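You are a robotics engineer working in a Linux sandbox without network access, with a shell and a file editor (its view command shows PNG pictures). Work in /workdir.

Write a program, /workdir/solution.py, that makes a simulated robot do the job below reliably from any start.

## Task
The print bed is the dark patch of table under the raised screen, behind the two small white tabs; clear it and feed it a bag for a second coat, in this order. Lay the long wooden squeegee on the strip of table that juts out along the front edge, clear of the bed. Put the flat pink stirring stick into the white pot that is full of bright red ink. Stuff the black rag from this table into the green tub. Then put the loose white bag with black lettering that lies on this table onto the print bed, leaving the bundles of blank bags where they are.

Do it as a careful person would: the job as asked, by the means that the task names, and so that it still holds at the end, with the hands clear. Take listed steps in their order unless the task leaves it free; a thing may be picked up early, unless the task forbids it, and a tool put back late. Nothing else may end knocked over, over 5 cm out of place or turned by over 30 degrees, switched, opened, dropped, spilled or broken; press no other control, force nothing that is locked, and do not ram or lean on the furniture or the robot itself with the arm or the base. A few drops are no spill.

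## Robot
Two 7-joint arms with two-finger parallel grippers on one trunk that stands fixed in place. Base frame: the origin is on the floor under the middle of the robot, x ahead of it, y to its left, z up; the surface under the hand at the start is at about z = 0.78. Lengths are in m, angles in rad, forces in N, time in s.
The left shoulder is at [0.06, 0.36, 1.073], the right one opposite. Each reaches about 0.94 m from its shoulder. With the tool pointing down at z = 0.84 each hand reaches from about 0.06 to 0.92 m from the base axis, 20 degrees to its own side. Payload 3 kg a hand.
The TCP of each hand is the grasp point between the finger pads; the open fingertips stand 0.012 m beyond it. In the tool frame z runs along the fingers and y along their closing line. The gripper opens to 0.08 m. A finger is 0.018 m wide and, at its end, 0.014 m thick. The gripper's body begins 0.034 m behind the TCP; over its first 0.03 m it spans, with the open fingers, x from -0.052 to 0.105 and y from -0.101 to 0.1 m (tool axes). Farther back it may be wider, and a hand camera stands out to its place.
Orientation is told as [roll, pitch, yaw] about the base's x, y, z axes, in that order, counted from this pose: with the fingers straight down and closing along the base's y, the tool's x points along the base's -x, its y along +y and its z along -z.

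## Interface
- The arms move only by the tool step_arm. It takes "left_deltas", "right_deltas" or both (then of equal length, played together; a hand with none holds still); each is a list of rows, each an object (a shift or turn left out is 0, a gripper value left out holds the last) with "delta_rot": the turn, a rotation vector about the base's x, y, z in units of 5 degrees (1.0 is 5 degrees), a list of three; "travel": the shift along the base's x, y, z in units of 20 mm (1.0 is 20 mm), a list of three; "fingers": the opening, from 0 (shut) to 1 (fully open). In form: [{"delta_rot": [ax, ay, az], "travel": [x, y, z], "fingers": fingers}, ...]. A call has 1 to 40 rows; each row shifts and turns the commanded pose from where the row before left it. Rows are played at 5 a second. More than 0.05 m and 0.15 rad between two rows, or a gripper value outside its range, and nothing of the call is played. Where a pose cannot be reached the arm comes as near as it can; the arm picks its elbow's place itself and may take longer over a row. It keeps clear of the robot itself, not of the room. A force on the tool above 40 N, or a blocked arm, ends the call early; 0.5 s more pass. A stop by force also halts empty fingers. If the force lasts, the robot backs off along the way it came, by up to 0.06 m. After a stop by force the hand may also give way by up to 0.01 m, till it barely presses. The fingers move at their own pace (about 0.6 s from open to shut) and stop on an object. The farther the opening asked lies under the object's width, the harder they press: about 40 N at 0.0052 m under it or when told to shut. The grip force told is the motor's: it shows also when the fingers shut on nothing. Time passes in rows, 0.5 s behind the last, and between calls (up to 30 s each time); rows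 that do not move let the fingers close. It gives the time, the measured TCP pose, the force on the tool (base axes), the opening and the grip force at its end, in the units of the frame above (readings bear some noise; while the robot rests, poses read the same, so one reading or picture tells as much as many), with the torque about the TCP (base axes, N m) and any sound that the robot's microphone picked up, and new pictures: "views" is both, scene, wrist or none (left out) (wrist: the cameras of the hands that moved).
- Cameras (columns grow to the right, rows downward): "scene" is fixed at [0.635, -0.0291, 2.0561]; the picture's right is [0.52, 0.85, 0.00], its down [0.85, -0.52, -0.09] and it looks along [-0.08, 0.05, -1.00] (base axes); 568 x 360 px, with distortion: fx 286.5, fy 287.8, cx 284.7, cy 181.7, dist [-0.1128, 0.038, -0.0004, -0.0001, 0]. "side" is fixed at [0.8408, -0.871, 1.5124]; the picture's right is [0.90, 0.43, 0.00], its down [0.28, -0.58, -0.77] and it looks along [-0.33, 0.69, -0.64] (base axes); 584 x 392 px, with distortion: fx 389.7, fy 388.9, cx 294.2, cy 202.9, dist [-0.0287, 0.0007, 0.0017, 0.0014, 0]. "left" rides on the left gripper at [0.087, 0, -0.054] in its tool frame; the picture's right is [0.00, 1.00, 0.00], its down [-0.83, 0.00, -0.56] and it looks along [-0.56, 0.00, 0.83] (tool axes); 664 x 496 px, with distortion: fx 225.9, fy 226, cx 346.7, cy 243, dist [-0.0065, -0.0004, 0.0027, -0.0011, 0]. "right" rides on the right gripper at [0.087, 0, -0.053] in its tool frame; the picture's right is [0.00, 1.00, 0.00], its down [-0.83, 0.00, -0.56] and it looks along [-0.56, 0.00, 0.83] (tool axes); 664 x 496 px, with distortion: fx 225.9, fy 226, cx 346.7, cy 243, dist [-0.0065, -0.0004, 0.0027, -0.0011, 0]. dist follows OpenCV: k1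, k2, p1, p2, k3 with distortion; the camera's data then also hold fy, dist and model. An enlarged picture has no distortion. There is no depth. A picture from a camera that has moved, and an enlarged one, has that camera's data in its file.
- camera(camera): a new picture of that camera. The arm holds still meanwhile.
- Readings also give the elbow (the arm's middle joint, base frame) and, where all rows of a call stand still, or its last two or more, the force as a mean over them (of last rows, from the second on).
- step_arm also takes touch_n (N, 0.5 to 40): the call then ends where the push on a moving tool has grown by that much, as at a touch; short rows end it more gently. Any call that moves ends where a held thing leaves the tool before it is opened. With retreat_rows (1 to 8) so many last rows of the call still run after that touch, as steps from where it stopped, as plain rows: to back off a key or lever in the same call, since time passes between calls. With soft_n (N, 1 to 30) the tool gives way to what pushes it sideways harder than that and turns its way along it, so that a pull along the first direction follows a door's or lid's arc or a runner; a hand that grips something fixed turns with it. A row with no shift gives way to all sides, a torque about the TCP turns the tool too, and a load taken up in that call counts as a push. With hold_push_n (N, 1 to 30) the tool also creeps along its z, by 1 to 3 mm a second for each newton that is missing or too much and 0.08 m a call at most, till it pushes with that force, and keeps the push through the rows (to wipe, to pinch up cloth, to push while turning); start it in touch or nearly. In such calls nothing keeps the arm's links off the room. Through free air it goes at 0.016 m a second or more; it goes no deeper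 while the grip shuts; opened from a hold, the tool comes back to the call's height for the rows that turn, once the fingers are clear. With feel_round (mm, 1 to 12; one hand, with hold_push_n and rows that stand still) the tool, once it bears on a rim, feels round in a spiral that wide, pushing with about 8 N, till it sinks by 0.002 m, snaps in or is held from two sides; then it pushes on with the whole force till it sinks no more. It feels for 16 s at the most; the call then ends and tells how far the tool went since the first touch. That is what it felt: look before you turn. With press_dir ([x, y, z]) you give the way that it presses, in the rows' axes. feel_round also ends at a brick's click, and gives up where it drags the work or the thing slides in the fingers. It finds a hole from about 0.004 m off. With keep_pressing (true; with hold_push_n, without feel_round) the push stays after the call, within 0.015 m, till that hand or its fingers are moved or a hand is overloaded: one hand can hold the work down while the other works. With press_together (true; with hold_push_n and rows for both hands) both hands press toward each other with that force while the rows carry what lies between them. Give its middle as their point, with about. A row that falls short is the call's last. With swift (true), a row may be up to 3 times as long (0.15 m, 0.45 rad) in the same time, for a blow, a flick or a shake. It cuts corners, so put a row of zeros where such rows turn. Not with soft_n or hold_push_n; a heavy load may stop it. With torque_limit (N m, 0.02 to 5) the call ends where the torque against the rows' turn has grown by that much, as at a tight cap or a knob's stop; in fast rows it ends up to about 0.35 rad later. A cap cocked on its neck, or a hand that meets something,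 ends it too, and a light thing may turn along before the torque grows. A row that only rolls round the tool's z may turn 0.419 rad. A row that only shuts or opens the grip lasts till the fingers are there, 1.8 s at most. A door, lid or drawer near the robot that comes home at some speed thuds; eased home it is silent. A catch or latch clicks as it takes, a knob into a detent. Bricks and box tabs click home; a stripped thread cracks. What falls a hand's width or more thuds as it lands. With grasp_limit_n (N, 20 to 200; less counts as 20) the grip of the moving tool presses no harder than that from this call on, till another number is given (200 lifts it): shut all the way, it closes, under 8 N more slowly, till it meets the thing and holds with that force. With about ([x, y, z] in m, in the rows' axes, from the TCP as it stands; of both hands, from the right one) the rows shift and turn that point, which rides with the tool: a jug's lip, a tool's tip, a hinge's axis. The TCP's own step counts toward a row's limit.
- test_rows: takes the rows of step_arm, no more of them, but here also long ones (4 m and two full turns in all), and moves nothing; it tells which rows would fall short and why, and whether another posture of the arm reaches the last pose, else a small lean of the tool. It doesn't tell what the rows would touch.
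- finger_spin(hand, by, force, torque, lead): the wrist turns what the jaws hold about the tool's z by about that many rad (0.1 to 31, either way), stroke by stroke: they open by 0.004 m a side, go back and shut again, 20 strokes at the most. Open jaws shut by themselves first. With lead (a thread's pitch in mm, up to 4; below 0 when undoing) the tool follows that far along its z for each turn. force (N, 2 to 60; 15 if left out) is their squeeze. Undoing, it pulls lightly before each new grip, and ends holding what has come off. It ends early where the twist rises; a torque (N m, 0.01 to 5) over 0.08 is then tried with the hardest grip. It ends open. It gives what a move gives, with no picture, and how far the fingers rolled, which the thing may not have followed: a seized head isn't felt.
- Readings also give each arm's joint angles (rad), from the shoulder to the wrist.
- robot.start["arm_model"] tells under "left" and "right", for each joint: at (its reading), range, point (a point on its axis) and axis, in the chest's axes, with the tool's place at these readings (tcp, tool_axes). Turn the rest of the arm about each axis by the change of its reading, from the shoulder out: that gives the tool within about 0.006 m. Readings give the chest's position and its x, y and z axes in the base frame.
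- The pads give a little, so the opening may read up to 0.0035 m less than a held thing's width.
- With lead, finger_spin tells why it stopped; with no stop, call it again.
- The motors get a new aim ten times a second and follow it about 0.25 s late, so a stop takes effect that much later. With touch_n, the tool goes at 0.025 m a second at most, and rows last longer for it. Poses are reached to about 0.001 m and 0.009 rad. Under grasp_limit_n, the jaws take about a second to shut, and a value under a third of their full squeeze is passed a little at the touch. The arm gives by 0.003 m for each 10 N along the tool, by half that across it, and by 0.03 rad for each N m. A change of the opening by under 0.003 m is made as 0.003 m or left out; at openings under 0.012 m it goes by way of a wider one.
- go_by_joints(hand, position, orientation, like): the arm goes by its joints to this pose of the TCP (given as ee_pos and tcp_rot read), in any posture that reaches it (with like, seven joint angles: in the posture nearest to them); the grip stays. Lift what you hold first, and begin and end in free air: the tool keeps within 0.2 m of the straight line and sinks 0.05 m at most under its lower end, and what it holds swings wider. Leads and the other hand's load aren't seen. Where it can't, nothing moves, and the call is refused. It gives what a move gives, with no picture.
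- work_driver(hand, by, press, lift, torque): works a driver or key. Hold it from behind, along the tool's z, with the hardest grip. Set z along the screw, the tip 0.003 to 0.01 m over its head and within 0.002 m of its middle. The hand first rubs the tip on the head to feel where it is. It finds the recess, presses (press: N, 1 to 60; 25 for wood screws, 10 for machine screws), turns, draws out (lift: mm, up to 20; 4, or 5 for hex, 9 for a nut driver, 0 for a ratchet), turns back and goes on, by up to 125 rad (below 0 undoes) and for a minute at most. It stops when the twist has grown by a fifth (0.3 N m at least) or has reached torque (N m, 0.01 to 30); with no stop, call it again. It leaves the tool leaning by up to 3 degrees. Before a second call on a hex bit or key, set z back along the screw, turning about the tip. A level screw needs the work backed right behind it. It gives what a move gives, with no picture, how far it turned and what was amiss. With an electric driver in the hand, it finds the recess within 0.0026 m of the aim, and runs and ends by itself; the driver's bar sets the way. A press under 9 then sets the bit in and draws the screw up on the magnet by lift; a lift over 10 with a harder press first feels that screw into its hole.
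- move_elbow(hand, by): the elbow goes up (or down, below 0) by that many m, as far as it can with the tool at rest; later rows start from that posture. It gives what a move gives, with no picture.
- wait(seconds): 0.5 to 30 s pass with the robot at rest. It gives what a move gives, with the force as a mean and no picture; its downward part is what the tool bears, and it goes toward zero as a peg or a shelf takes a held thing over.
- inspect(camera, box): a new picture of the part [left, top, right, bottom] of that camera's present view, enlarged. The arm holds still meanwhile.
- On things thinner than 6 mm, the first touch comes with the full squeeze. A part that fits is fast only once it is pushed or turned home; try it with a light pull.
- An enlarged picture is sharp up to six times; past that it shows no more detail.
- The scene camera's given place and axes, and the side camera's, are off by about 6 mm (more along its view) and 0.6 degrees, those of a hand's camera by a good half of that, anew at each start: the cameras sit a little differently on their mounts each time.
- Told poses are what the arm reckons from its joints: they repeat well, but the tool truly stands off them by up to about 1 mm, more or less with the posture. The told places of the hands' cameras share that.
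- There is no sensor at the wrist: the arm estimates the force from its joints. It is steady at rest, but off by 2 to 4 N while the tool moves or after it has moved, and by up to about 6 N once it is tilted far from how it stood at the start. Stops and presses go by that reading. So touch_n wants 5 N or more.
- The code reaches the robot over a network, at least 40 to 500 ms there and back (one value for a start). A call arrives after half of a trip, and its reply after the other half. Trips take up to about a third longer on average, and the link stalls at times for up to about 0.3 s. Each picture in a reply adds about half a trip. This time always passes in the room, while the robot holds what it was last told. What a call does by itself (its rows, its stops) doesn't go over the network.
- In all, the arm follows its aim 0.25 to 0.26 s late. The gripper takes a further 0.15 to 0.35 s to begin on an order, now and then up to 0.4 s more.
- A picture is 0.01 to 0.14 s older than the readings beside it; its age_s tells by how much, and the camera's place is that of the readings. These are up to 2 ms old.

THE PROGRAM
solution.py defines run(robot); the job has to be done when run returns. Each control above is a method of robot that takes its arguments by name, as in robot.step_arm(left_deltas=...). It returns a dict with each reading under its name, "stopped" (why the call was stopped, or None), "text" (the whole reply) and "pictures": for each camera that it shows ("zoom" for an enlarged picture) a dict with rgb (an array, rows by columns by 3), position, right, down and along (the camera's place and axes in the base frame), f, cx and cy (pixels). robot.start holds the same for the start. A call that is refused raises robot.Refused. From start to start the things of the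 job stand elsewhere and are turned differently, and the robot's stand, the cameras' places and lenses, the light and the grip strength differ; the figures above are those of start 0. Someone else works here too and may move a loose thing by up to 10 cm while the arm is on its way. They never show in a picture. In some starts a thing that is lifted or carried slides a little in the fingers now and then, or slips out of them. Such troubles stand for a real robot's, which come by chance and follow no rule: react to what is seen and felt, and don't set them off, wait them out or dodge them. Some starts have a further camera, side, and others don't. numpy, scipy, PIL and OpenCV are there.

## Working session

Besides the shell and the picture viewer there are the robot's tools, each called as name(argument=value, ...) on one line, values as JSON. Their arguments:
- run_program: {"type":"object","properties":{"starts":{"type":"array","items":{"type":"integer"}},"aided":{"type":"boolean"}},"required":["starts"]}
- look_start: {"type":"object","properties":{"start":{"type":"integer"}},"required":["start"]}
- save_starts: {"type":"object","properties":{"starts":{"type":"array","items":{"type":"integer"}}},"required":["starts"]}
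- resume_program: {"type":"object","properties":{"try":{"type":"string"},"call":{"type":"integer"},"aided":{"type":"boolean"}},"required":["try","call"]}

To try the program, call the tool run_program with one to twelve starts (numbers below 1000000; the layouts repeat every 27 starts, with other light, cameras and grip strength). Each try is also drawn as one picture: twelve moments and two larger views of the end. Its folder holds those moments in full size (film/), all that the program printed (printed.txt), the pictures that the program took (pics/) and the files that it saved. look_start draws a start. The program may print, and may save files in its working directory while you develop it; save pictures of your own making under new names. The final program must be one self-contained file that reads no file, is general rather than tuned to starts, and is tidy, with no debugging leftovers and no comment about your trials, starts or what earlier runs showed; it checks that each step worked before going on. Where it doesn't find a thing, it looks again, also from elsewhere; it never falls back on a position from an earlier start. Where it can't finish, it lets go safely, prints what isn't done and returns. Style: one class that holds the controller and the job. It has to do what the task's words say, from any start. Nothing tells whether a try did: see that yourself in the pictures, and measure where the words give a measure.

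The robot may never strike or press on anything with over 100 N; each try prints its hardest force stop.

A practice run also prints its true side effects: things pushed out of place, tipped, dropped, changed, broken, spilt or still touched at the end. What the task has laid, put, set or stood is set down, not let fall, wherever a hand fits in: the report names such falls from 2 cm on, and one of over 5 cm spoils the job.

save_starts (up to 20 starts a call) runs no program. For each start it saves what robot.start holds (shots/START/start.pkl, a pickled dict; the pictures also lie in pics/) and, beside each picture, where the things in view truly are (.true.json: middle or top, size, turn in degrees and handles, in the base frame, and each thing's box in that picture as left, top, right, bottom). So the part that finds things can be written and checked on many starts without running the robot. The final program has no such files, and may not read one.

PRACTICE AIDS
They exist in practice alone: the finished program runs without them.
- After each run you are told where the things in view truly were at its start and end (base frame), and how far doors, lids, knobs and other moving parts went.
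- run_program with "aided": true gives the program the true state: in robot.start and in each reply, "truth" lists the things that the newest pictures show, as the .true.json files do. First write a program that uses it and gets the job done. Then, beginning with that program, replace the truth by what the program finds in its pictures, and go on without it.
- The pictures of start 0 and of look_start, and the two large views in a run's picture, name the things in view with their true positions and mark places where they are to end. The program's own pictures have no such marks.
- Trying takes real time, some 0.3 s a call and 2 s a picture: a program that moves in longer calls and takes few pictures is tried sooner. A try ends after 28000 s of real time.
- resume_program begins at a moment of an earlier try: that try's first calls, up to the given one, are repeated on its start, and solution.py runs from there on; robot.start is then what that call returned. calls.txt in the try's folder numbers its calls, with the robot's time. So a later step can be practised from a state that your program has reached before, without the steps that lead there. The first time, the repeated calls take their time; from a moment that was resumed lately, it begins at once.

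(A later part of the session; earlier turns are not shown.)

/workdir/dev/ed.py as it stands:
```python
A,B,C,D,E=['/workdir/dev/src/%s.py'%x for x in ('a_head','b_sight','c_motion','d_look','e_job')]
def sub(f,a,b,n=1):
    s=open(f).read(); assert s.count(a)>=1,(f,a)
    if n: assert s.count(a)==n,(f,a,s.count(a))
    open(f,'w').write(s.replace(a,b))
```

run_program(starts=[3,21,25,10,7,11], aided=true)

```text
start 3: the program ran to its end; ended at 530 s after 261 calls; force stops 1, the hardest at 54 N; side effects: none; picture: runs/017_start3/film.png
truly, at the start (base frame, m): long squeegee middle [0.548, -0.029, 0.821], turned 92.0 degrees; table front strip top [0.325, -0.545, 0.78], turned -90.0 degrees; pink ink stirrer middle [0.789, -0.145, 0.783], turned 32.0 degrees; red ink pot middle [0.311, -0.124, 0.828], turned -179.0 degrees; black rag middle [0.709, -0.282, 0.789], its own corners [[0.64, -0.334, 0.78], [0.773, -0.339, 0.78], [0.78, -0.218, 0.78], [0.628, -0.218, 0.784]], 72% lying open; green tub middle [0.386, -0.498, 0.835], turned -36.0 degrees; freshly printed carrier bag middle [0.713, 0.463, 0.812], its own corners [[0.742, 0.805, 0.819], [0.391, 0.38, 0.78], [0.681, 0.13, 0.78], [1.033, 0.545, 0.782]], 100% lying open; print bed top [0.742, -0.093, 0.78], turned -90.0 degrees; lid middle [0.727, -0.516, 1.008], turned 4.0 degrees; large thinner bottle middle [0.727, -0.516, 0.896], turned 4.0 degrees
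truly, at the end (base frame, m): long squeegee middle [0.338, -0.8, 0.79], turned 90.0 degrees; table front strip top [0.325, -0.545, 0.78], turned -90.0 degrees; pink ink stirrer middle [0.296, -0.134, 0.854], turned 34.0 degrees; red ink pot middle [0.311, -0.124, 0.828], turned -179.0 degrees; black rag middle [0.385, -0.502, 0.818], its own corners [[0.434, -0.533, 0.816], [0.426, -0.506, 0.788], [0.329, -0.506, 0.808], [0.342, -0.527, 0.784]], 20% lying open; green tub middle [0.386, -0.498, 0.835], turned -36.0 degrees; freshly printed carrier bag middle [0.741, -0.103, 0.781], its own corners [[0.543, 0.179, 0.78], [0.542, -0.381, 0.785], [0.937, -0.384, 0.78], [0.943, 0.175, 0.78]], 100% lying open; print bed top [0.742, -0.093, 0.78], turned -90.0 degrees
truly, parts that move: middle wing screw turns from 0 (shut) to 180 (open) degrees: -0 at the start, -0 to -0 on the way, -0 at the end; right wing screw turns from 0 (shut) to 180 (open) degrees: -0 at the start, -0 to -0 on the way, -0 at the end; printing screen turns from 0 (shut) to 100 (open) degrees: 100 at the start, 100 to 100 on the way, 100 at the end
ings are from after the stop); the commanded pose is now the measured on
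  [206 415s] plan bag right [0.62, 1.49] -> [0.81, 1.96] spot [-0.163, -0.125] open 0.00 len 0.19 lean 12 0.6s
  [209 418s] note#48 right tub   moved 0.024 0 err [0.015, 0.013]
  [209 418s] note#48 right bag   moved 0.031 2 err [0.007, 0.004] -0.2 at [-0.053, -0.01, 44.16]
  [210 418s] plan bag right [0.6, 1.49] -> [0.81, 2.03] spot [-0.163, -0.125] open 0.00 len 0.21 lean 12 0.5s
  [212 422s] note#49 right bag   moved 0.005 0 err [0.004, -0.001] 0.1 at [-0.056, -0.014, 44.467]
  [215 431s] feel short 0.0087 z 0.7953 F [0.7, -1.0, -1.1]
  [218 438s] plan bag right [0.52, 0.4] -> [0.53, 0.62] spot [-0.233, 0.16] open 0.00 len 0.05 lean 0 0.4s
  [221 442s] note#50 right bag   moved 0.008 0 err [0.001, 0.008] 0.2 at [0.039, 0.005, 75.942]
  [223 448s] note#51 right bag   moved 0.118 0 err [-0.024, -0.107] 0.0 at [0.015, -0.11, 75.767]
  [224 448s] plan bag right [0.49, -2.52] -> [0.5, -2.45] spot [-0.233, 0.16] open 0.00 len 0.02 lean 0 0.5s
  [227 455s] note#52 right bag   moved 0.108 0 err [-0.008, 0.0] 0.2 at [0.03, -0.002, 75.964]
  [228 455s] plan bag right [0.51, 0.41] -> [0.53, 0.64] spot [-0.233, 0.16] open 0.00 len 0.06 lean 0 0.5s
  [230 461s] note#53 right bag   moved 0.039 180 err [-0.007, -0.039] -179.6 at [0.031, -0.042, -103.818]
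  [232 466s] plan bag left [0.74, -0.67] -> [0.65, -0.44] spot [-0.233, -0.075] open 0.00 len 0.10 lean 0 0.4s
  [234 472s] note#54 left bag   moved 0.038 179 err [0.002, -0.002] -0.2 at [0.04, -0.005, 75.507]
  [236 478s] plan bag right [0.51, 0.41] -> [0.53, 0.61] spot [-0.233, 0.16] open 0.00 len 0.05 lean 0 0.4s
  [238 482s] note#55 right bag   moved 0.003 1 err [0.004, 0.001] 0.4 at [0.042, -0.002, 76.141]
  [241 490s] feel short 0.0086 z 0.7935 F [0.5, 0.8, 1.1]
  [244 498s] plan bag right [0.7, 0.55] -> [0.69, 0.65] spot [-0.163, 0.0] open 0.08 len 0.03 lean 0 0.3s
  [247 502s] note#56 right bag   moved 0.009 0 err [0.0, 0.007] -0.2 at [0.034, -0.024, 81.353]
  [249 506s] note#57 right bag   moved 0.011 0 err [0.003, -0.003] -0.1 at [0.037, -0.034, 81.394]
  [251 508s] note#58 right bag   moved 0.001 0 err [0.004, -0.003] -0.1 at [0.038, -0.034, 81.392]
  [254 516s] feel short 0.0088 z 0.7937 F [0.3, -0.2, 0.7]
  [259 524s] note#59 right bag   moved 0.012 0 err [-0.003, 0.007] 0.9 at [-0.005, 0.008, 90.461]
Done: putting the bag onto the print bed
Done: checking that all has stayed in place
real 858s, cpu 73s, calls 261, pictures 60, t 530

start 21: the program ran to its end; ended at 245 s after 141 calls; force stops 0; side effects: red pot was pushed out of place; picture: runs/017_start21/film.png
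truly, at the start (base frame, m): long squeegee middle [0.551, 0.032, 0.822], turned -29.0 degrees; table front strip top [0.325, -0.545, 0.78], turned -90.0 degrees; pink ink stirrer middle [0.844, -0.008, 0.783], turned 15.0 degrees; red ink pot middle [0.316, -0.081, 0.828], turned -96.0 degrees; black rag middle [0.709, -0.282, 0.789], its own corners [[0.641, -0.334, 0.78], [0.773, -0.339, 0.78], [0.78, -0.217, 0.78], [0.628, -0.218, 0.784]], 72% lying open; green tub middle [0.276, -0.449, 0.835], turned -86.0 degrees; freshly printed carrier bag middle [0.713, 0.463, 0.812], its own corners [[0.742, 0.805, 0.819], [0.391, 0.38, 0.78], [0.681, 0.13, 0.78], [1.033, 0.545, 0.782]], 100% lying open; print bed top [0.742, -0.093, 0.78], turned -90.0 degrees; lid middle [0.727, -0.516, 1.008], turned 4.0 degrees; large thinner bottle middle [0.727, -0.516, 0.896], turned 4.0 degrees; green ink pot middle [0.625, -0.55, 0.828], turned -50.0 degrees
truly, at the end (base frame, m): long squeegee middle [0.332, -0.753, 0.79], turned 89.0 degrees; table front strip top [0.325, -0.545, 0.78], turned -90.0 degrees; pink ink stirrer middle [0.356, 0.007, 0.854], turned 31.0 degrees; red ink pot middle [0.372, 0.016, 0.828], turned -82.0 degrees; black rag middle [0.265, -0.443, 0.815], its own corners [[0.302, -0.489, 0.797], [0.263, -0.416, 0.784], [0.269, -0.396, 0.884], [0.223, -0.467, 0.789]], 32% lying open; green tub middle [0.276, -0.449, 0.835], turned -86.0 degrees; freshly printed carrier bag middle [0.712, 0.461, 0.811], its own corners [[0.739, 0.803, 0.818], [0.391, 0.376, 0.78], [0.68, 0.129, 0.78], [1.032, 0.544, 0.782]], 100% lying open; print bed top [0.742, -0.093, 0.78], turned -90.0 degrees; printing screen middle [1.096, -0.116, 1.122], turned to 100.0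 degrees (shut 0.0, open 100.0)
truly, parts that move: printing screen turns from 0 (shut) to 100 (open) degrees: 100 at the start, 100 to 100 on the way, 100 at the end
2, 0.003, -0.45] | left_force: [-0.9, 0.6, -1.1] | left_torque: [-0.11, -0.09, 0.07] | left_width: 0.0801 | left_gripper_force: 0.0 | left_joint angles: [-0.232, -0.826, -0.384, 2.292, -0.283, 1.635, -0.969] | left_elbow: [-0.123, 0.3489, 1.3428] | right_ee_pos: [0.6752, 0.0593, 1.1104] | right_tcp_rot: [0.052, 0.112, 2.332] | right_force: [0.5, -1.1
taking the hands clear: the right hand did not get where it was to go
  [139 243s] MOVE FAILED right 0.782 1.873 goal [0.319, -0.852, 0.167, 0.517, 0.0, 0.0] span 0.44 q [0.564, 1.208, 1.482, 0.105, -1.569, 1.963, -1.691] t: 243.3 | left_ee_pos: [0.2704, 0.5997, 1.2405] | left_tcp_rot: [0.002, 0.003, -0.45] | left_force: [-1.0, 0.7, -1.1] | left_torque: [-0.1, -0.03, 0.07] | left_width: 0.0801 | left_gripper_force: 0.0 | left_joint angles: [-0.232, -0.826, -0.384, 2.292, -0.283, 1.635, -0.969] | left_elbow: [-0.123, 0.3489, 1.3428] | right_ee_pos: [0.677, 0.0549, 1.1112] | right_tcp_rot: [0.052, 0.112, 2.323] | right_force: [-1.0, -1.3,
taking the hands clear: the right hand did not get where it was to go
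  [140 244s] MOVE FAILED right 0.779 1.866 goal [0.319, -0.852, 0.167, 0.517, 0.0, 0.0] span 0.44 q [0.543, 1.206, 1.487, 0.122, -1.559, 1.97, -1.682] t: 244.3 | left_ee_pos: [0.2706, 0.5995, 1.2405] | left_tcp_rot: [0.002, 0.003, -0.45] | left_force: [-0.8, 0.9, -0.8] | left_torque: [-0.09, 0.01, 0.05] | left_width: 0.0801 | left_gripper_force: 0.0 | left_joint angles: [-0.232, -0.826, -0.384, 2.292, -0.283, 1.635, -0.969] | left_elbow: [-0.123, 0.3489, 1.3428] | right_ee_pos: [0.6796, 0.0501, 1.1123] | right_tcp_rot: [0.057, 0.105, 2.316] | right_force: [0.6, -1.9,
taking the hands clear: the right hand did not get where it was to go
  [141 245s] MOVE FAILED right 0.776 1.857 goal [0.319, -0.852, 0.167, 0.517, 0.0, 0.0] span 0.44 q [0.541, 1.204, 1.484, 0.115, -1.557, 1.972, -1.684] t: 245.2 | left_ee_pos: [0.2704, 0.5997, 1.2405] | left_tcp_rot: [0.002, 0.003, -0.45] | left_force: [-0.6, 1.0, -0.8] | left_torque: [-0.05, 0.04, 0.05] | left_width: 0.0801 | left_gripper_force: 0.0 | left_joint angles: [-0.232, -0.826, -0.384, 2.292, -0.283, 1.635, -0.969] | left_elbow: [-0.123, 0.3489, 1.3428] | right_ee_pos: [0.6815, 0.0456, 1.1134] | right_tcp_rot: [0.058, 0.105, 2.307] | right_force: [0.0, -1.0,
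taking the hands clear: the right hand did not get where it was to go
Not done: putting the bag onto the print bed
Not done: checking that all has stayed in place
real 424s, cpu 17s, calls 141, pictures 24, t 245

start 25: the program ran to its end; ended at 278 s after 144 calls; force stops 0; side effects: none; picture: runs/017_start25/film.png
truly, at the start (base frame, m): long squeegee middle [0.581, 0.129, 0.821], turned -23.0 degrees; table front strip top [0.325, -0.345, 0.78], turned -90.0 degrees; pink ink stirrer middle [0.916, 0.244, 0.783], turned 12.0 degrees; red ink pot middle [0.285, 0.146, 0.828], turned 7.0 degrees; black rag middle [0.709, -0.082, 0.789], its own corners [[0.641, -0.134, 0.78], [0.773, -0.139, 0.78], [0.78, -0.018, 0.78], [0.628, -0.018, 0.784]], 72% lying open; green tub middle [0.394, -0.098, 0.835], turned -88.0 degrees; freshly printed carrier bag middle [0.713, 0.663, 0.812], its own corners [[0.742, 1.005, 0.819], [0.391, 0.58, 0.78], [0.681, 0.33, 0.78], [1.033, 0.745, 0.782]], 100% lying open; print bed top [0.742, 0.107, 0.78], turned -90.0 degrees; lid middle [0.727, -0.316, 1.008], turned 4.0 degrees; large thinner bottle middle [0.727, -0.316, 0.896], turned 4.0 degrees
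truly, at the end (base frame, m): long squeegee middle [0.277, -0.455, 0.79], turned -90.0 degrees; table front strip top [0.325, -0.345, 0.78], turned -90.0 degrees; pink ink stirrer middle [0.27, 0.156, 0.854], turned -32.0 degrees; red ink pot middle [0.285, 0.146, 0.828], turned 7.0 degrees; black rag middle [0.392, -0.091, 0.818], its own corners [[0.379, -0.156, 0.833], [0.434, -0.1, 0.792], [0.4, -0.058, 0.784], [0.379, -0.074, 0.784]], 21% lying open; green tub middle [0.394, -0.098, 0.835], turned -88.0 degrees; freshly printed carrier bag middle [0.742, 0.107, 0.781], its own corners [[0.542, 0.386, 0.78], [0.547, -0.174, 0.78], [0.942, -0.173, 0.78], [0.942, 0.387, 0.78]], 100% lying open; print bed top [0.742, 0.107, 0.78], turned -90.0 degrees
truly, parts that move: printing screen turns from 0 (shut) to 100 (open) degrees: 100 at the start, 100 to 100 on the way, 100 at the end
89.7 at [-0.17, 0.576, 140.195]
  [93 179s] plan bag left [0.59, -2.09] -> [0.72, -1.69] spot [-0.233, 0.16] open 0.00 len 0.56 lean 0 0.4s
  [96 182s] note#21 left bag   moved 0.129 90 err [-0.008, 0.007] -0.7 at [-0.041, 0.569, 49.807]
  [97 182s] plan bag left [0.47, -2.42] -> [0.78, -0.49] spot [-0.233, 0.075] open 0.00 len 0.69 lean 0 0.5s
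  [99 186s] note#22 left bag   moved 0.075 90 err [-0.064, -0.044] 88.9 at [-0.097, 0.518, 139.398]
  [100 186s] plan bag left [0.72, -2.1] -> [0.75, -2.01] spot [-0.233, 0.075] open 0.00 len 0.57 lean 0 0.5s
  [103 190s] note#23 left bag   moved 0.074 90 err [-0.006, 0.003] -0.7 at [-0.039, 0.565, 49.749]
  [104 190s] plan bag left [0.47, -2.41] -> [0.78, -0.5] spot [-0.233, 0.075] open 0.00 len 0.69 lean 0 0.5s
  [106 193s] note#24 left bag   moved 0.086 90 err [-0.087, -0.027] 89.4 at [-0.12, 0.534, 139.91]
  [107 193s] plan bag left [0.7, -2.12] -> [0.74, -2.03] spot [-0.233, 0.075] open 0.00 len 0.58 lean 0 0.4s
  [110 197s] note#25 left bag   moved 0.088 90 err [-0.006, 0.006] -1.0 at [-0.039, 0.568, 49.45]
  [111 197s] plan bag left [0.47, -2.42] -> [0.78, -0.5] spot [-0.233, 0.075] open 0.00 len 0.69 lean 0 0.4s
  [113 200s] note#26 left bag   moved 0.132 90 err [-0.138, 0.016] -90.5 at [-0.171, 0.577, -40.062]
  [114 200s] plan bag left [0.66, 0.19] -> [0.72, 0.09] spot [-0.233, 0.075] open 0.00 len 0.10 lean 12 0.4s
  [117 208s] note#27 left bag   moved 0.142 90 err [0.004, 0.006] -0.9 at [-0.029, 0.568, 49.574]
  [118 208s] plan bag left [0.48, 0.73] -> [0.78, 2.63] spot [-0.233, 0.075] open 0.00 len 0.69 lean 12 0.4s
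  [120 211s] note#28 left bag   moved 0.005 1 err [0.001, 0.003] -0.1 at [-0.032, 0.565, 50.356]
  [123 220s] feel short 0.0079 z 0.7945 F [0.3, 1.4, 0.5]
  [128 241s] plan bag right [0.75, 0.48] -> [0.74, 0.36] spot [-0.163, 0.0] open 0.08 len 0.01 lean 0 0.3s
  [131 248s] note#29 right bag   moved 0.029 6 err [0.0, 0.001] -0.6 at [0.004, 0.008, 91.575]
  [132 248s] plan bag right [0.75, 0.39] -> [0.74, 0.36] spot [-0.163, 0.0] open 0.08 len 0.01 lean 0 0.3s
  [134 254s] note#30 right bag   moved 0.005 0 err [-0.002, -0.004] -0.5 at [0.002, 0.003, 91.71]
  [137 263s] feel short 0.0085 z 0.7935 F [0.8, -0.1, 1.2]
  [139 267s] move off right 0.005 0.002 span 0.656
  [142 270s] note#31 right bag   moved 0.007 0 err [0.001, 0.002] -0.6 at [0.003, 0.006, 90.095]
Done: putting the bag onto the print bed
Done: checking that all has stayed in place
real 506s, cpu 31s, calls 144, pictures 32, t 277

start 10: the program ran to its end; ended at 213 s after 112 calls; force stops 0; side effects: none; picture: runs/017_start10/film.png
truly, at the start (base frame, m): long squeegee middle [0.681, 0.305, 0.821], turned 54.0 degrees; table front strip top [0.757, -0.156, 0.78], turned -45.0 degrees; pink ink stirrer middle [0.829, 0.626, 0.783], turned -155.0 degrees; red ink pot middle [0.322, 0.343, 0.828], turned -158.0 degrees; black rag middle [0.843, 0.302, 0.789], its own corners [[0.83, 0.217, 0.78], [0.928, 0.307, 0.78], [0.847, 0.398, 0.78], [0.74, 0.29, 0.784]], 72% lying open; green tub middle [0.463, 0.117, 0.835], turned 81.0 degrees; freshly printed carrier bag middle [0.318, 0.832, 0.812], its own corners [[0.096, 1.094, 0.819], [0.15, 0.545, 0.78], [0.531, 0.574, 0.78], [0.486, 1.116, 0.782]], 100% lying open; print bed top [0.732, 0.459, 0.78], turned -45.0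 degrees
truly, at the end (base frame, m): long squeegee middle [0.681, -0.066, 0.79], turned 136.0 degrees; table front strip top [0.757, -0.156, 0.78], turned -45.0 degrees; pink ink stirrer middle [0.826, 0.623, 0.783], turned -155.0 degrees; red ink pot middle [0.322, 0.343, 0.828], turned -158.0 degrees; black rag middle [0.843, 0.302, 0.789], its own corners [[0.83, 0.217, 0.78], [0.928, 0.307, 0.78], [0.847, 0.398, 0.78], [0.74, 0.29, 0.784]], 72% lying open; green tub middle [0.463, 0.117, 0.835], turned 81.0 degrees; freshly printed carrier bag middle [0.318, 0.832, 0.812], its own corners [[0.096, 1.094, 0.819], [0.15, 0.545, 0.78], [0.531, 0.574, 0.78], [0.486, 1.116, 0.782]], 100% lying open; print bed top [0.732, 0.459, 0.78], turned -45.0 degrees
truly, parts that move: printing screen turns from 0 (shut) to 100 (open) degrees: 100 at the start, 100 to 100 on the way, 100 at the end
 did not get where it was to go
  [89 167s] note#21 left pot   moved 0.000 0 err [0.001, 0.001]
  [89 167s] stick in pot? False
  [91 171s] note#22 left stick   err [0.001, 0.004] 1.1
  [92 171s] TEST left hand would fall short: row 13, 14, 15 (row 13: joint 1, 7 at its end (1 is at the shoulder); short by 0.011 m and 0.017 rad; another posture of t
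  [93 171s] plan stick left [0.75, -2.22] -> [0.22, -2.28]  0.3s
  [96 178s] note#23 left stick   moved 0.003 1 err [0.003, 0.001] 0.3
  [97 181s] MOVE FAILED left 0.081 0.034 goal [0.745, 0.321, -0.227, -2.236, 0.186, -0.395] span 0.583 q [-2.447, -1.724, 1.429, 1.674, 1.902, 1.361, -3.643] t: 181.1 | left_ee_pos: [0.7585, 0.5902, 0.9265] | left_tcp_rot: [-0.007, 0.41, -2.683] | left_force: [0.1, 1.7, 0.2] | left_torque: [0.1, 0.01, -0.12] | left_width: 0.05 | left_gripper_force: 0.0 | left_joint angles: [-2.447, -1.724, 1.429, 1.674, 1.902, 1.361, -3.643] | left_elbow: [0.354, 0.2217, 1.0359] | left hand out of reach, approached as far as the arm can: row 1 (row 1: joint 2, 7 at its end (1 is at the 
putting the stick into the red ink: the left hand did not get where it was to go
  [102 191s] note#24 left pot   moved 0.000 0 err [0.001, 0.001]
  [102 191s] stick in pot? False
  [104 195s] note#25 left stick   err [0.001, 0.002] 1.3
  [105 195s] TEST left hand would fall short: row 14, 15 (row 14: joint 1, 7 at its end (1 is at the shoulder); short by 0.051 m and 0.017 rad; another posture of the a
  [106 195s] plan stick left [0.74, -2.22] -> [0.22, -2.28]  0.2s
  [109 203s] note#26 left stick   moved 0.001 1 err [0.003, 0.001] 0.3
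  [110 205s] MOVE FAILED left 0.088 0.031 goal [0.745, 0.321, -0.227, -2.235, 0.187, -0.394] span 0.584 q [-2.442, -1.723, 1.419, 1.682, 1.901, 1.375, -3.646] t: 204.8 | left_ee_pos: [0.757, 0.588, 0.9325] | left_tcp_rot: [-0.007, 0.41, -2.687] | left_force: [-1.4, 1.2, 0.7] | left_torque: [0.15, -0.31, -0.15] | left_width: 0.05 | left_gripper_force: 0.0 | left_joint angles: [-2.442, -1.723, 1.419, 1.682, 1.901, 1.375, -3.646] | left_elbow: [0.3528, 0.2201, 1.0371] | left hand out of reach, approached as far as the arm can: row 1 (row 1: joint 2, 7 at its end (1 is at th
putting the stick into the red ink: the left hand did not get where it was to go
Not done: putting the stick into the red ink
Not done: stuffing the rag into the green tub
Not done: putting the bag onto the print bed
Not done: checking that all has stayed in place
real 1499s, cpu 14s, calls 112, pictures 26, t 213

start 7: the program ran to its end; ended at 397 s after 262 calls; force stops 0; side effects: none; picture: runs/017_start7/film.png
truly, at the start (base frame, m): long squeegee middle [0.846, 0.042, 0.821], turned -24.0 degrees; table front strip top [0.325, -0.545, 0.78], turned -90.0 degrees; pink ink stirrer middle [0.854, -0.097, 0.783], turned 172.0 degrees; red ink pot middle [0.243, -0.071, 0.828], turned -124.0 degrees; black rag middle [0.709, -0.282, 0.789], its own corners [[0.64, -0.334, 0.78], [0.773, -0.339, 0.78], [0.78, -0.218, 0.78], [0.628, -0.218, 0.784]], 72% lying open; green tub middle [0.314, -0.234, 0.835], turned 173.0 degrees; freshly printed carrier bag middle [0.713, 0.463, 0.812], its own corners [[0.742, 0.805, 0.819], [0.391, 0.38, 0.78], [0.681, 0.13, 0.78], [1.033, 0.545, 0.782]], 100% lying open; print bed top [0.742, -0.093, 0.78], turned -90.0 degrees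; lid middle [0.727, -0.516, 1.008], turned 4.0 degrees
truly, at the end (base frame, m): long squeegee middle [0.278, -0.498, 0.79], turned -92.0 degrees; table front strip top [0.325, -0.545, 0.78], turned -90.0 degrees; pink ink stirrer middle [0.23, -0.082, 0.854], turned -136.0 degrees; red ink pot middle [0.243, -0.071, 0.828], turned -124.0 degrees; black rag middle [0.292, -0.247, 0.826], its own corners [[0.254, -0.285, 0.889], [0.266, -0.262, 0.787], [0.341, -0.26, 0.784], [0.283, -0.221, 0.787]], 19% lying open; green tub middle [0.314, -0.234, 0.835], turned 173.0 degrees; freshly printed carrier bag middle [0.713, 0.463, 0.812], its own corners [[0.742, 0.805, 0.819], [0.391, 0.38, 0.78], [0.681, 0.13, 0.78], [1.033, 0.545, 0.782]], 100% lying open; print bed top [0.742, -0.093, 0.78], turned -90.0 degrees
truly, parts that move: printing screen turns from 0 (shut) to 100 (open) degrees: 100 at the start, 100 to 100 on the way, 100 at the end; right wing screw turns from 0 (shut) to 180 (open) degrees: -0 at the start, -0 to -0 on the way, -0 at the end
ght tub   moved 0.000 0 err [-0.001, -0.004]
  [171 271s] feel short 0.0008 z 0.8743 F [0.5, 0.2, 0.3]
  [175 275s] note#37 right tub   moved 0.000 0 err [-0.001, -0.005]
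  [175 275s] rag in tub? False ([0.292, -0.247, 0.826], 0.898)
  [177 277s] note#38 right rag   err [-0.003, 0.003]
stuffing the rag into the green tub: no arm can get at the rag where it lies
  [181 283s] note#39 right tub   moved 0.001 0 err [-0.001, -0.005]
  [185 285s] note#40 right tub   moved 0.001 0 err [-0.001, -0.005]
  [188 294s] feel short 0.0013 z 0.8742 F [1.0, 0.0, 1.2]
  [192 298s] note#41 right tub   moved 0.000 0 err [-0.001, -0.005]
  [196 299s] note#42 right tub   moved 0.000 0 err [-0.001, -0.005]
  [199 309s] feel short 0.0009 z 0.8743 F [-1.0, 0.1, -0.2]
  [203 313s] note#43 right tub   moved 0.000 0 err [-0.001, -0.005]
  [203 313s] rag in tub? False ([0.292, -0.247, 0.826], 0.898)
  [205 315s] note#44 right rag   err [0.0, 0.004]
stuffing the rag into the green tub: no arm can get at the rag where it lies
  [209 322s] note#45 right tub   moved 0.001 0 err [-0.001, -0.006]
  [213 324s] note#46 right tub   moved 0.002 0 err [-0.0, -0.004]
  [216 334s] feel short 0.0018 z 0.8733 F [0.6, -0.3, -0.4]
  [220 338s] note#47 right tub   moved 0.000 0 err [-0.0, -0.004]
  [224 339s] note#48 right tub   moved 0.000 0 err [-0.001, -0.004]
  [227 349s] feel short 0.0007 z 0.8742 F [0.8, -0.4, 0.6]
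  [231 352s] note#49 right tub   moved 0.000 0 err [-0.001, -0.005]
  [231 352s] rag in tub? False ([0.292, -0.247, 0.826], 0.898)
  [233 354s] note#50 right rag   err [-0.008, 0.002]
stuffing the rag into the green tub: no arm can get at the rag where it lies
  [237 361s] note#51 right tub   moved 0.000 0 err [-0.001, -0.005]
  [241 363s] note#52 right tub   moved 0.000 0 err [-0.001, -0.005]
  [244 374s] feel short 0.0027 z 0.8771 F [1.1, -1.1, 1.2]
  [248 377s] note#53 right tub   moved 0.000 0 err [-0.001, -0.005]
  [252 378s] note#54 right tub   moved 0.001 0 err [-0.002, -0.005]
  [255 388s] feel short 0.0015 z 0.8735 F [0.9, -0.2, 0.9]
  [259 391s] note#55 right tub   moved 0.001 0 err [-0.001, -0.004]
  [259 391s] rag in tub? False ([0.292, -0.247, 0.826], 0.898)
  [261 394s] note#56 right rag   err [-0.007, 0.003]
stuffing the rag into the green tub: no arm can get at the rag where it lies
Not done: stuffing the rag into the green tub
Not done: putting the bag onto the print bed
Not done: checking that all has stayed in place
real 574s, cpu 21s, calls 262, pictures 56, t 397

start 11: the program ran to its end; ended at 405 s after 184 calls; force stops 1, the hardest at 40 N; side effects: none; picture: runs/017_start11/film.png
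truly, at the start (base frame, m): long squeegee middle [0.614, -0.038, 0.79], turned -59.0 degrees; table front strip top [0.325, -0.545, 0.78], turned -90.0 degrees; pink ink stirrer middle [0.886, 0.039, 0.783], turned 138.0 degrees; red ink pot middle [0.432, -0.029, 0.828], turned 90.0 degrees; black rag middle [0.709, -0.282, 0.789], its own corners [[0.64, -0.334, 0.78], [0.773, -0.339, 0.78], [0.78, -0.218, 0.78], [0.628, -0.218, 0.784]], 72% lying open; green tub middle [0.423, -0.492, 0.835], turned 15.0 degrees; freshly printed carrier bag middle [0.713, 0.463, 0.812], its own corners [[0.742, 0.805, 0.819], [0.391, 0.38, 0.78], [0.681, 0.13, 0.78], [1.033, 0.545, 0.782]], 100% lying open; print bed top [0.742, -0.093, 0.78], turned -90.0 degrees; lid middle [0.727, -0.516, 1.008], turned 4.0 degrees; large thinner bottle middle [0.727, -0.516, 0.896], turned 4.0 degrees; green ink pot middle [0.625, -0.55, 0.828], turned -50.0 degrees; red tool tin middle [0.85, -0.503, 0.865], turned -85.0 degrees
truly, at the end (base frame, m): long squeegee middle [0.291, -0.181, 0.79], turned -90.0 degrees; table front strip top [0.325, -0.545, 0.78], turned -90.0 degrees; pink ink stirrer middle [0.417, -0.021, 0.854], turned 149.0 degrees; red ink pot middle [0.432, -0.029, 0.828], turned 90.0 degrees; black rag middle [0.424, -0.488, 0.804], its own corners [[0.456, -0.473, 0.788], [0.397, -0.466, 0.784], [0.367, -0.475, 0.812], [0.391, -0.539, 0.797]], 27% lying open; green tub middle [0.423, -0.492, 0.835], turned 15.0 degrees; freshly printed carrier bag middle [0.752, -0.092, 0.785], its own corners [[0.553, 0.186, 0.78], [0.702, -0.211, 0.783], [0.925, -0.368, 0.823], [0.953, 0.179, 0.78]], 95% lying open; print bed top [0.742, -0.093, 0.78], turned -90.0 degrees
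truly, parts that move: printing screen turns from 0 (shut) to 100 (open) degrees: 100 at the start, 100 to 100 on the way, 100 at the end
 at [-0.203, 0.722, -89.151]
  [116 245s] feel short 0.0102 z 0.7952 F [-2.1, -3.0, 0.1]
putting the bag onto the print bed: no arm can get at the bag where it lies
  [122 261s] note#27 right bag   err [-0.006, 0.003] 1.2 at [-0.035, 0.56, 50.782]
  [123 261s] plan bag right [0.82, -2.81] -> [0.72, -1.47] spot [-0.233, -0.075] open 0.00 len 0.54 lean 24 0.4s
  [126 272s] note#28 right bag   moved 0.004 2 err [-0.002, 0.005] -0.4 at [-0.031, 0.562, 49.168]
  [129 284s] note#29 right bag   moved 0.006 0 err [0.003, 0.002] -0.9 at [-0.026, 0.559, 48.737]
  [132 294s] feel short 0.0090 z 0.7966 F [3.3, -1.1, 1.1]
  [136 308s] plan bag right [0.66, 0.5] -> [0.69, 0.64] spot [-0.163, -0.0] open 0.08 len 0.06 lean 0 0.2s
  [139 315s] note#30 right bag   moved 0.031 3 err [-0.037, -0.045] -8.3 at [-0.059, 0.023, 89.763]
  [140 315s] plan bag right [0.64, 0.59] -> [0.69, 0.64] spot [-0.163, 0.0] open 0.08 len 0.06 lean 0 0.2s
  [142 321s] note#31 right bag   moved 0.010 0 err [-0.036, -0.055] -8.5 at [-0.058, 0.013, 89.573]
  [144 323s] note#32 right bag   moved 0.002 0 err [-0.035, -0.055] -8.8 at [-0.057, 0.013, 89.266]
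  [147 332s] feel short 0.0086 z 0.7936 F [3.6, -0.7, 1.6]
  [152 341s] note#33 right bag   moved 0.015 0 err [-0.035, -0.046] -8.1 at [0.002, 0.016, 90.281]
  [153 341s] plan bag right [0.7, 0.62] -> [0.69, 0.64] spot [-0.163, 0.0] open 0.08 len 0.02 lean 0 0.3s
  [156 345s] note#34 right bag   moved 0.000 0 err [-0.035, -0.046] -8.0 at [0.002, 0.016, 90.382]
  [158 350s] note#35 right bag   moved 0.009 5 err [-0.04, -0.038] -3.3 at [-0.002, 0.024, 95.147]
  [160 352s] note#36 right bag   moved 0.001 0 err [-0.04, -0.037] -3.2 at [-0.003, 0.025, 95.2]
  [163 362s] feel short 0.0086 z 0.7936 F [4.8, -0.5, 1.1]
  [165 366s] move off right 0.005 0.001 span 0.608
  [168 370s] note#37 right bag   moved 0.009 4 err [-0.038, -0.043] -7.8 at [0.004, -0.007, 85.806]
  [169 370s] plan bag right [0.69, 0.58] -> [0.69, 0.64] spot [-0.163, 0.0] open 0.08 len 0.01 lean 0 0.3s
  [172 374s] note#38 right bag   moved 0.001 0 err [-0.039, -0.041] -7.8 at [0.004, -0.006, 85.806]
  [174 379s] note#39 right bag   moved 0.003 1 err [-0.041, -0.039] -6.5 at [0.002, -0.004, 87.109]
  [177 389s] feel short 0.0086 z 0.7936 F [3.1, 0.3, 0.9]
  [182 398s] note#40 right bag   moved 0.004 1 err [-0.036, -0.042] -7.9 at [0.002, -0.004, 88.967]
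Done: putting the bag onto the print bed
Done: checking that all has stayed in place
real 700s, cpu 40s, calls 184, pictures 41, t 405
```

```bash
cd /workdir
cut -c1-230 runs/017_start21/printed.txt | sed -n 1,110p | grep -v "^taking" | awk '/MOVE FAILED/{c++; if(c>3) next} {print}'
```

```text
  [7 14s] note#4 right pot   err [0.004, -0.003]
  [7 14s] note#4 right tub   err [0.003, 0.003]
  [7 14s] note#4 right squeegee   err [-0.001, -0.002] 179.4 up
  [7 14s] note#4 right stick   err [-0.006, -0.006] -0.1
  [7 14s] note#4 right rag   err [-0.01, -0.002]
  [7 14s] note#4 right bag   err [-0.002, -0.013] 0.7 at [-0.037, 0.552, 50.957]
  [7 14s] table [0.744, -0.1, -0.198] ([0.742, -0.093], 0.0) corr [0.005, 0.003, -0.003]
Done: finding the things
  [7 14s] thought 6.3s before test_rows
  [8 14s] plan squeegee right [0.63, -1.97] -> [0.46, 1.77]  2.6s
  [11 24s] note#5 right squeegee   moved 0.002 0 err [-0.001, -0.0] 179.2 up
  [13 27s] note#6 right squeegee   moved 0.005 1 err [0.003, -0.003] -179.8 up
  [15 32s] feel short 0.0007 z 0.8466 F [1.1, -1.8, 0.6]
  [16 34s] take squeegee 0.024 0.8467
  [22 51s] feel short 0.0168 z 0.8359 F [1.0, -1.3, -1.6]
  [28 60s] note#8 right squeegee   moved 0.006 2 err [0.001, -0.0] -1.2 lying
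Done: laying the squeegee on the front strip
  [29 60s] plan stick right [0.78, 2.18] -> [0.34, 1.73]  0.4s
  [32 68s] note#9 right stick   moved 0.007 0 err [-0.003, -0.0] -0.2
  [34 70s] note#10 right stick   moved 0.002 1 err [-0.005, -0.001] -0.7
  [37 76s] feel short 0.0069 z 0.7948 F [1.6, -1.5, 1.0]
  [39 79s] take stick 0.0177 0.7959
  [40 81s] STOP stopped in row 4 (right hand): the held thing left the tool; the commanded pose is now the measured one
  [40 81s] MOVE FAILED right 0.007 0.000 goal [0.789, 0.439, -0.217, 2.167, 0.13, -0.509] span 0.616 q [0.588, 0.867, -0.171, 1.555, 0.002, 0.216, -2.882] t: 80.8 | left_ee_pos: [0.2705, 0.5997, 1.2403] | left_tcp_rot: [0.002, 0.0
putting the stick into the red ink: what the right hand held has slipped out of it
  [45 92s] note#11 right pot   moved 0.005 0 err [-0.0, -0.005]
  [45 92s] stick in pot? False
  [47 95s] note#12 right stick   err [-0.005, -0.005] -0.2
  [48 95s] plan stick right [0.79, 2.14] -> [0.34, 1.73]  0.4s
  [51 102s] note#13 right stick   moved 0.005 0 err [-0.003, -0.0] 0.0
  [53 105s] note#14 right stick   moved 0.002 0 err [-0.004, -0.0] -0.4
  [56 111s] feel short 0.0073 z 0.7951 F [1.7, -3.0, 1.6]
  [58 114s] take stick 0.0177 0.7955
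  [63 120s] note#15 right pot   moved 0.002 0 err [-0.002, -0.006]
  [63 120s] stick in hand changed 0.002 0.03 err [-0.002, -0.001, 0.005] (was [-0.0, -0.001, 0.007]) tilt 69 vs 70
  [67 133s] feel short 0.0132 z 0.9382 F [0.4, -1.7, 0.9]
  [68 133s] note#16 right pot   moved 0.006 0 err [-0.005, -0.001]
  [73 141s] note#17 right pot   moved 0.003 0 err [-0.002, -0.003]
  [73 141s] stick in pot? True
Done: putting the stick into the red ink
  [74 141s] plan rag right [0.64, -2.54] -> [0.24, -0.94]  0.3s
  [77 151s] note#18 right rag   moved 0.003 0 err [-0.007, -0.001]
  [79 152s] note#19 right rag   moved 0.005 0 err [-0.002, 0.001]
  [82 158s] feel short 0.0082 z 0.7942 F [0.3, -1.2, 1.0]
  [84 165s] take rag 0.0024 0.7946
  [89 172s] note#20 right tub   moved 0.006 0 err [-0.002, -0.0]
  [91 181s] feel short 0.0011 z 0.8914 F [2.0, -0.6, 0.9]
  [97 189s] note#21 right tub   moved 0.002 0 err [0.0, -0.0]
  [97 189s] rag in tub? True ([0.265, -0.443, 0.815], 0.884)
Done: stuffing the rag into the green tub
  [98 189s] plan bag right [0.81, 1.39] -> [0.76, 2.86] spot [-0.233, -0.075] open 0.00 len 0.59 lean 12 0.4s
  [101 198s] note#22 right bag NOT SEEN 
  [104 201s] note#23 right bag   moved 0.018 1 err [0.001, 0.005] -0.8 at [-0.034, 0.571, 49.473]
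  [106 204s] note#24 right bag   moved 0.004 0 err [0.004, 0.007] -1.1 at [-0.03, 0.573, 49.125]
  [109 211s] feel short 0.0383 z 0.8249 F [-1.4, -4.1, 1.3]
  [112 214s] MOVE FAILED right 0.037 0.009 goal [0.815, 0.816, -0.191, 1.365, -0.034, -0.203] span 0.705 q [0.799, 1.585, 1.016, 0.115, -1.206, 1.407, -2.049] t: 214.3 | left_ee_pos: [0.2704, 0.5997, 1.2405] | left_tcp_rot: [0.002
putting the bag onto the print bed: the right hand did not get where it was to go
  [114 217s] MOVE FAILED right 0.976 2.510 goal [0.319, -0.852, 0.167, 0.517, 0.0, 0.0] span 0.44 q [0.806, 1.56, 1.183, 0.098, -1.37, 1.454, -2.047] t: 216.8 | left_ee_pos: [0.2704, 0.5997, 1.2405] | left_tcp_rot: [0.002, 0.003, 
putting the bag onto the print bed: the right hand did not get where it was to go
putting the bag onto the print bed: the right hand did not get where it was to go
putting the bag onto the print bed: the right hand did not get where it was to go
putting the bag onto the print bed: the right hand did not get where it was to go
putting the bag onto the print bed: the right hand did not get where it was to go
Not done: putting the bag onto the print bed
```

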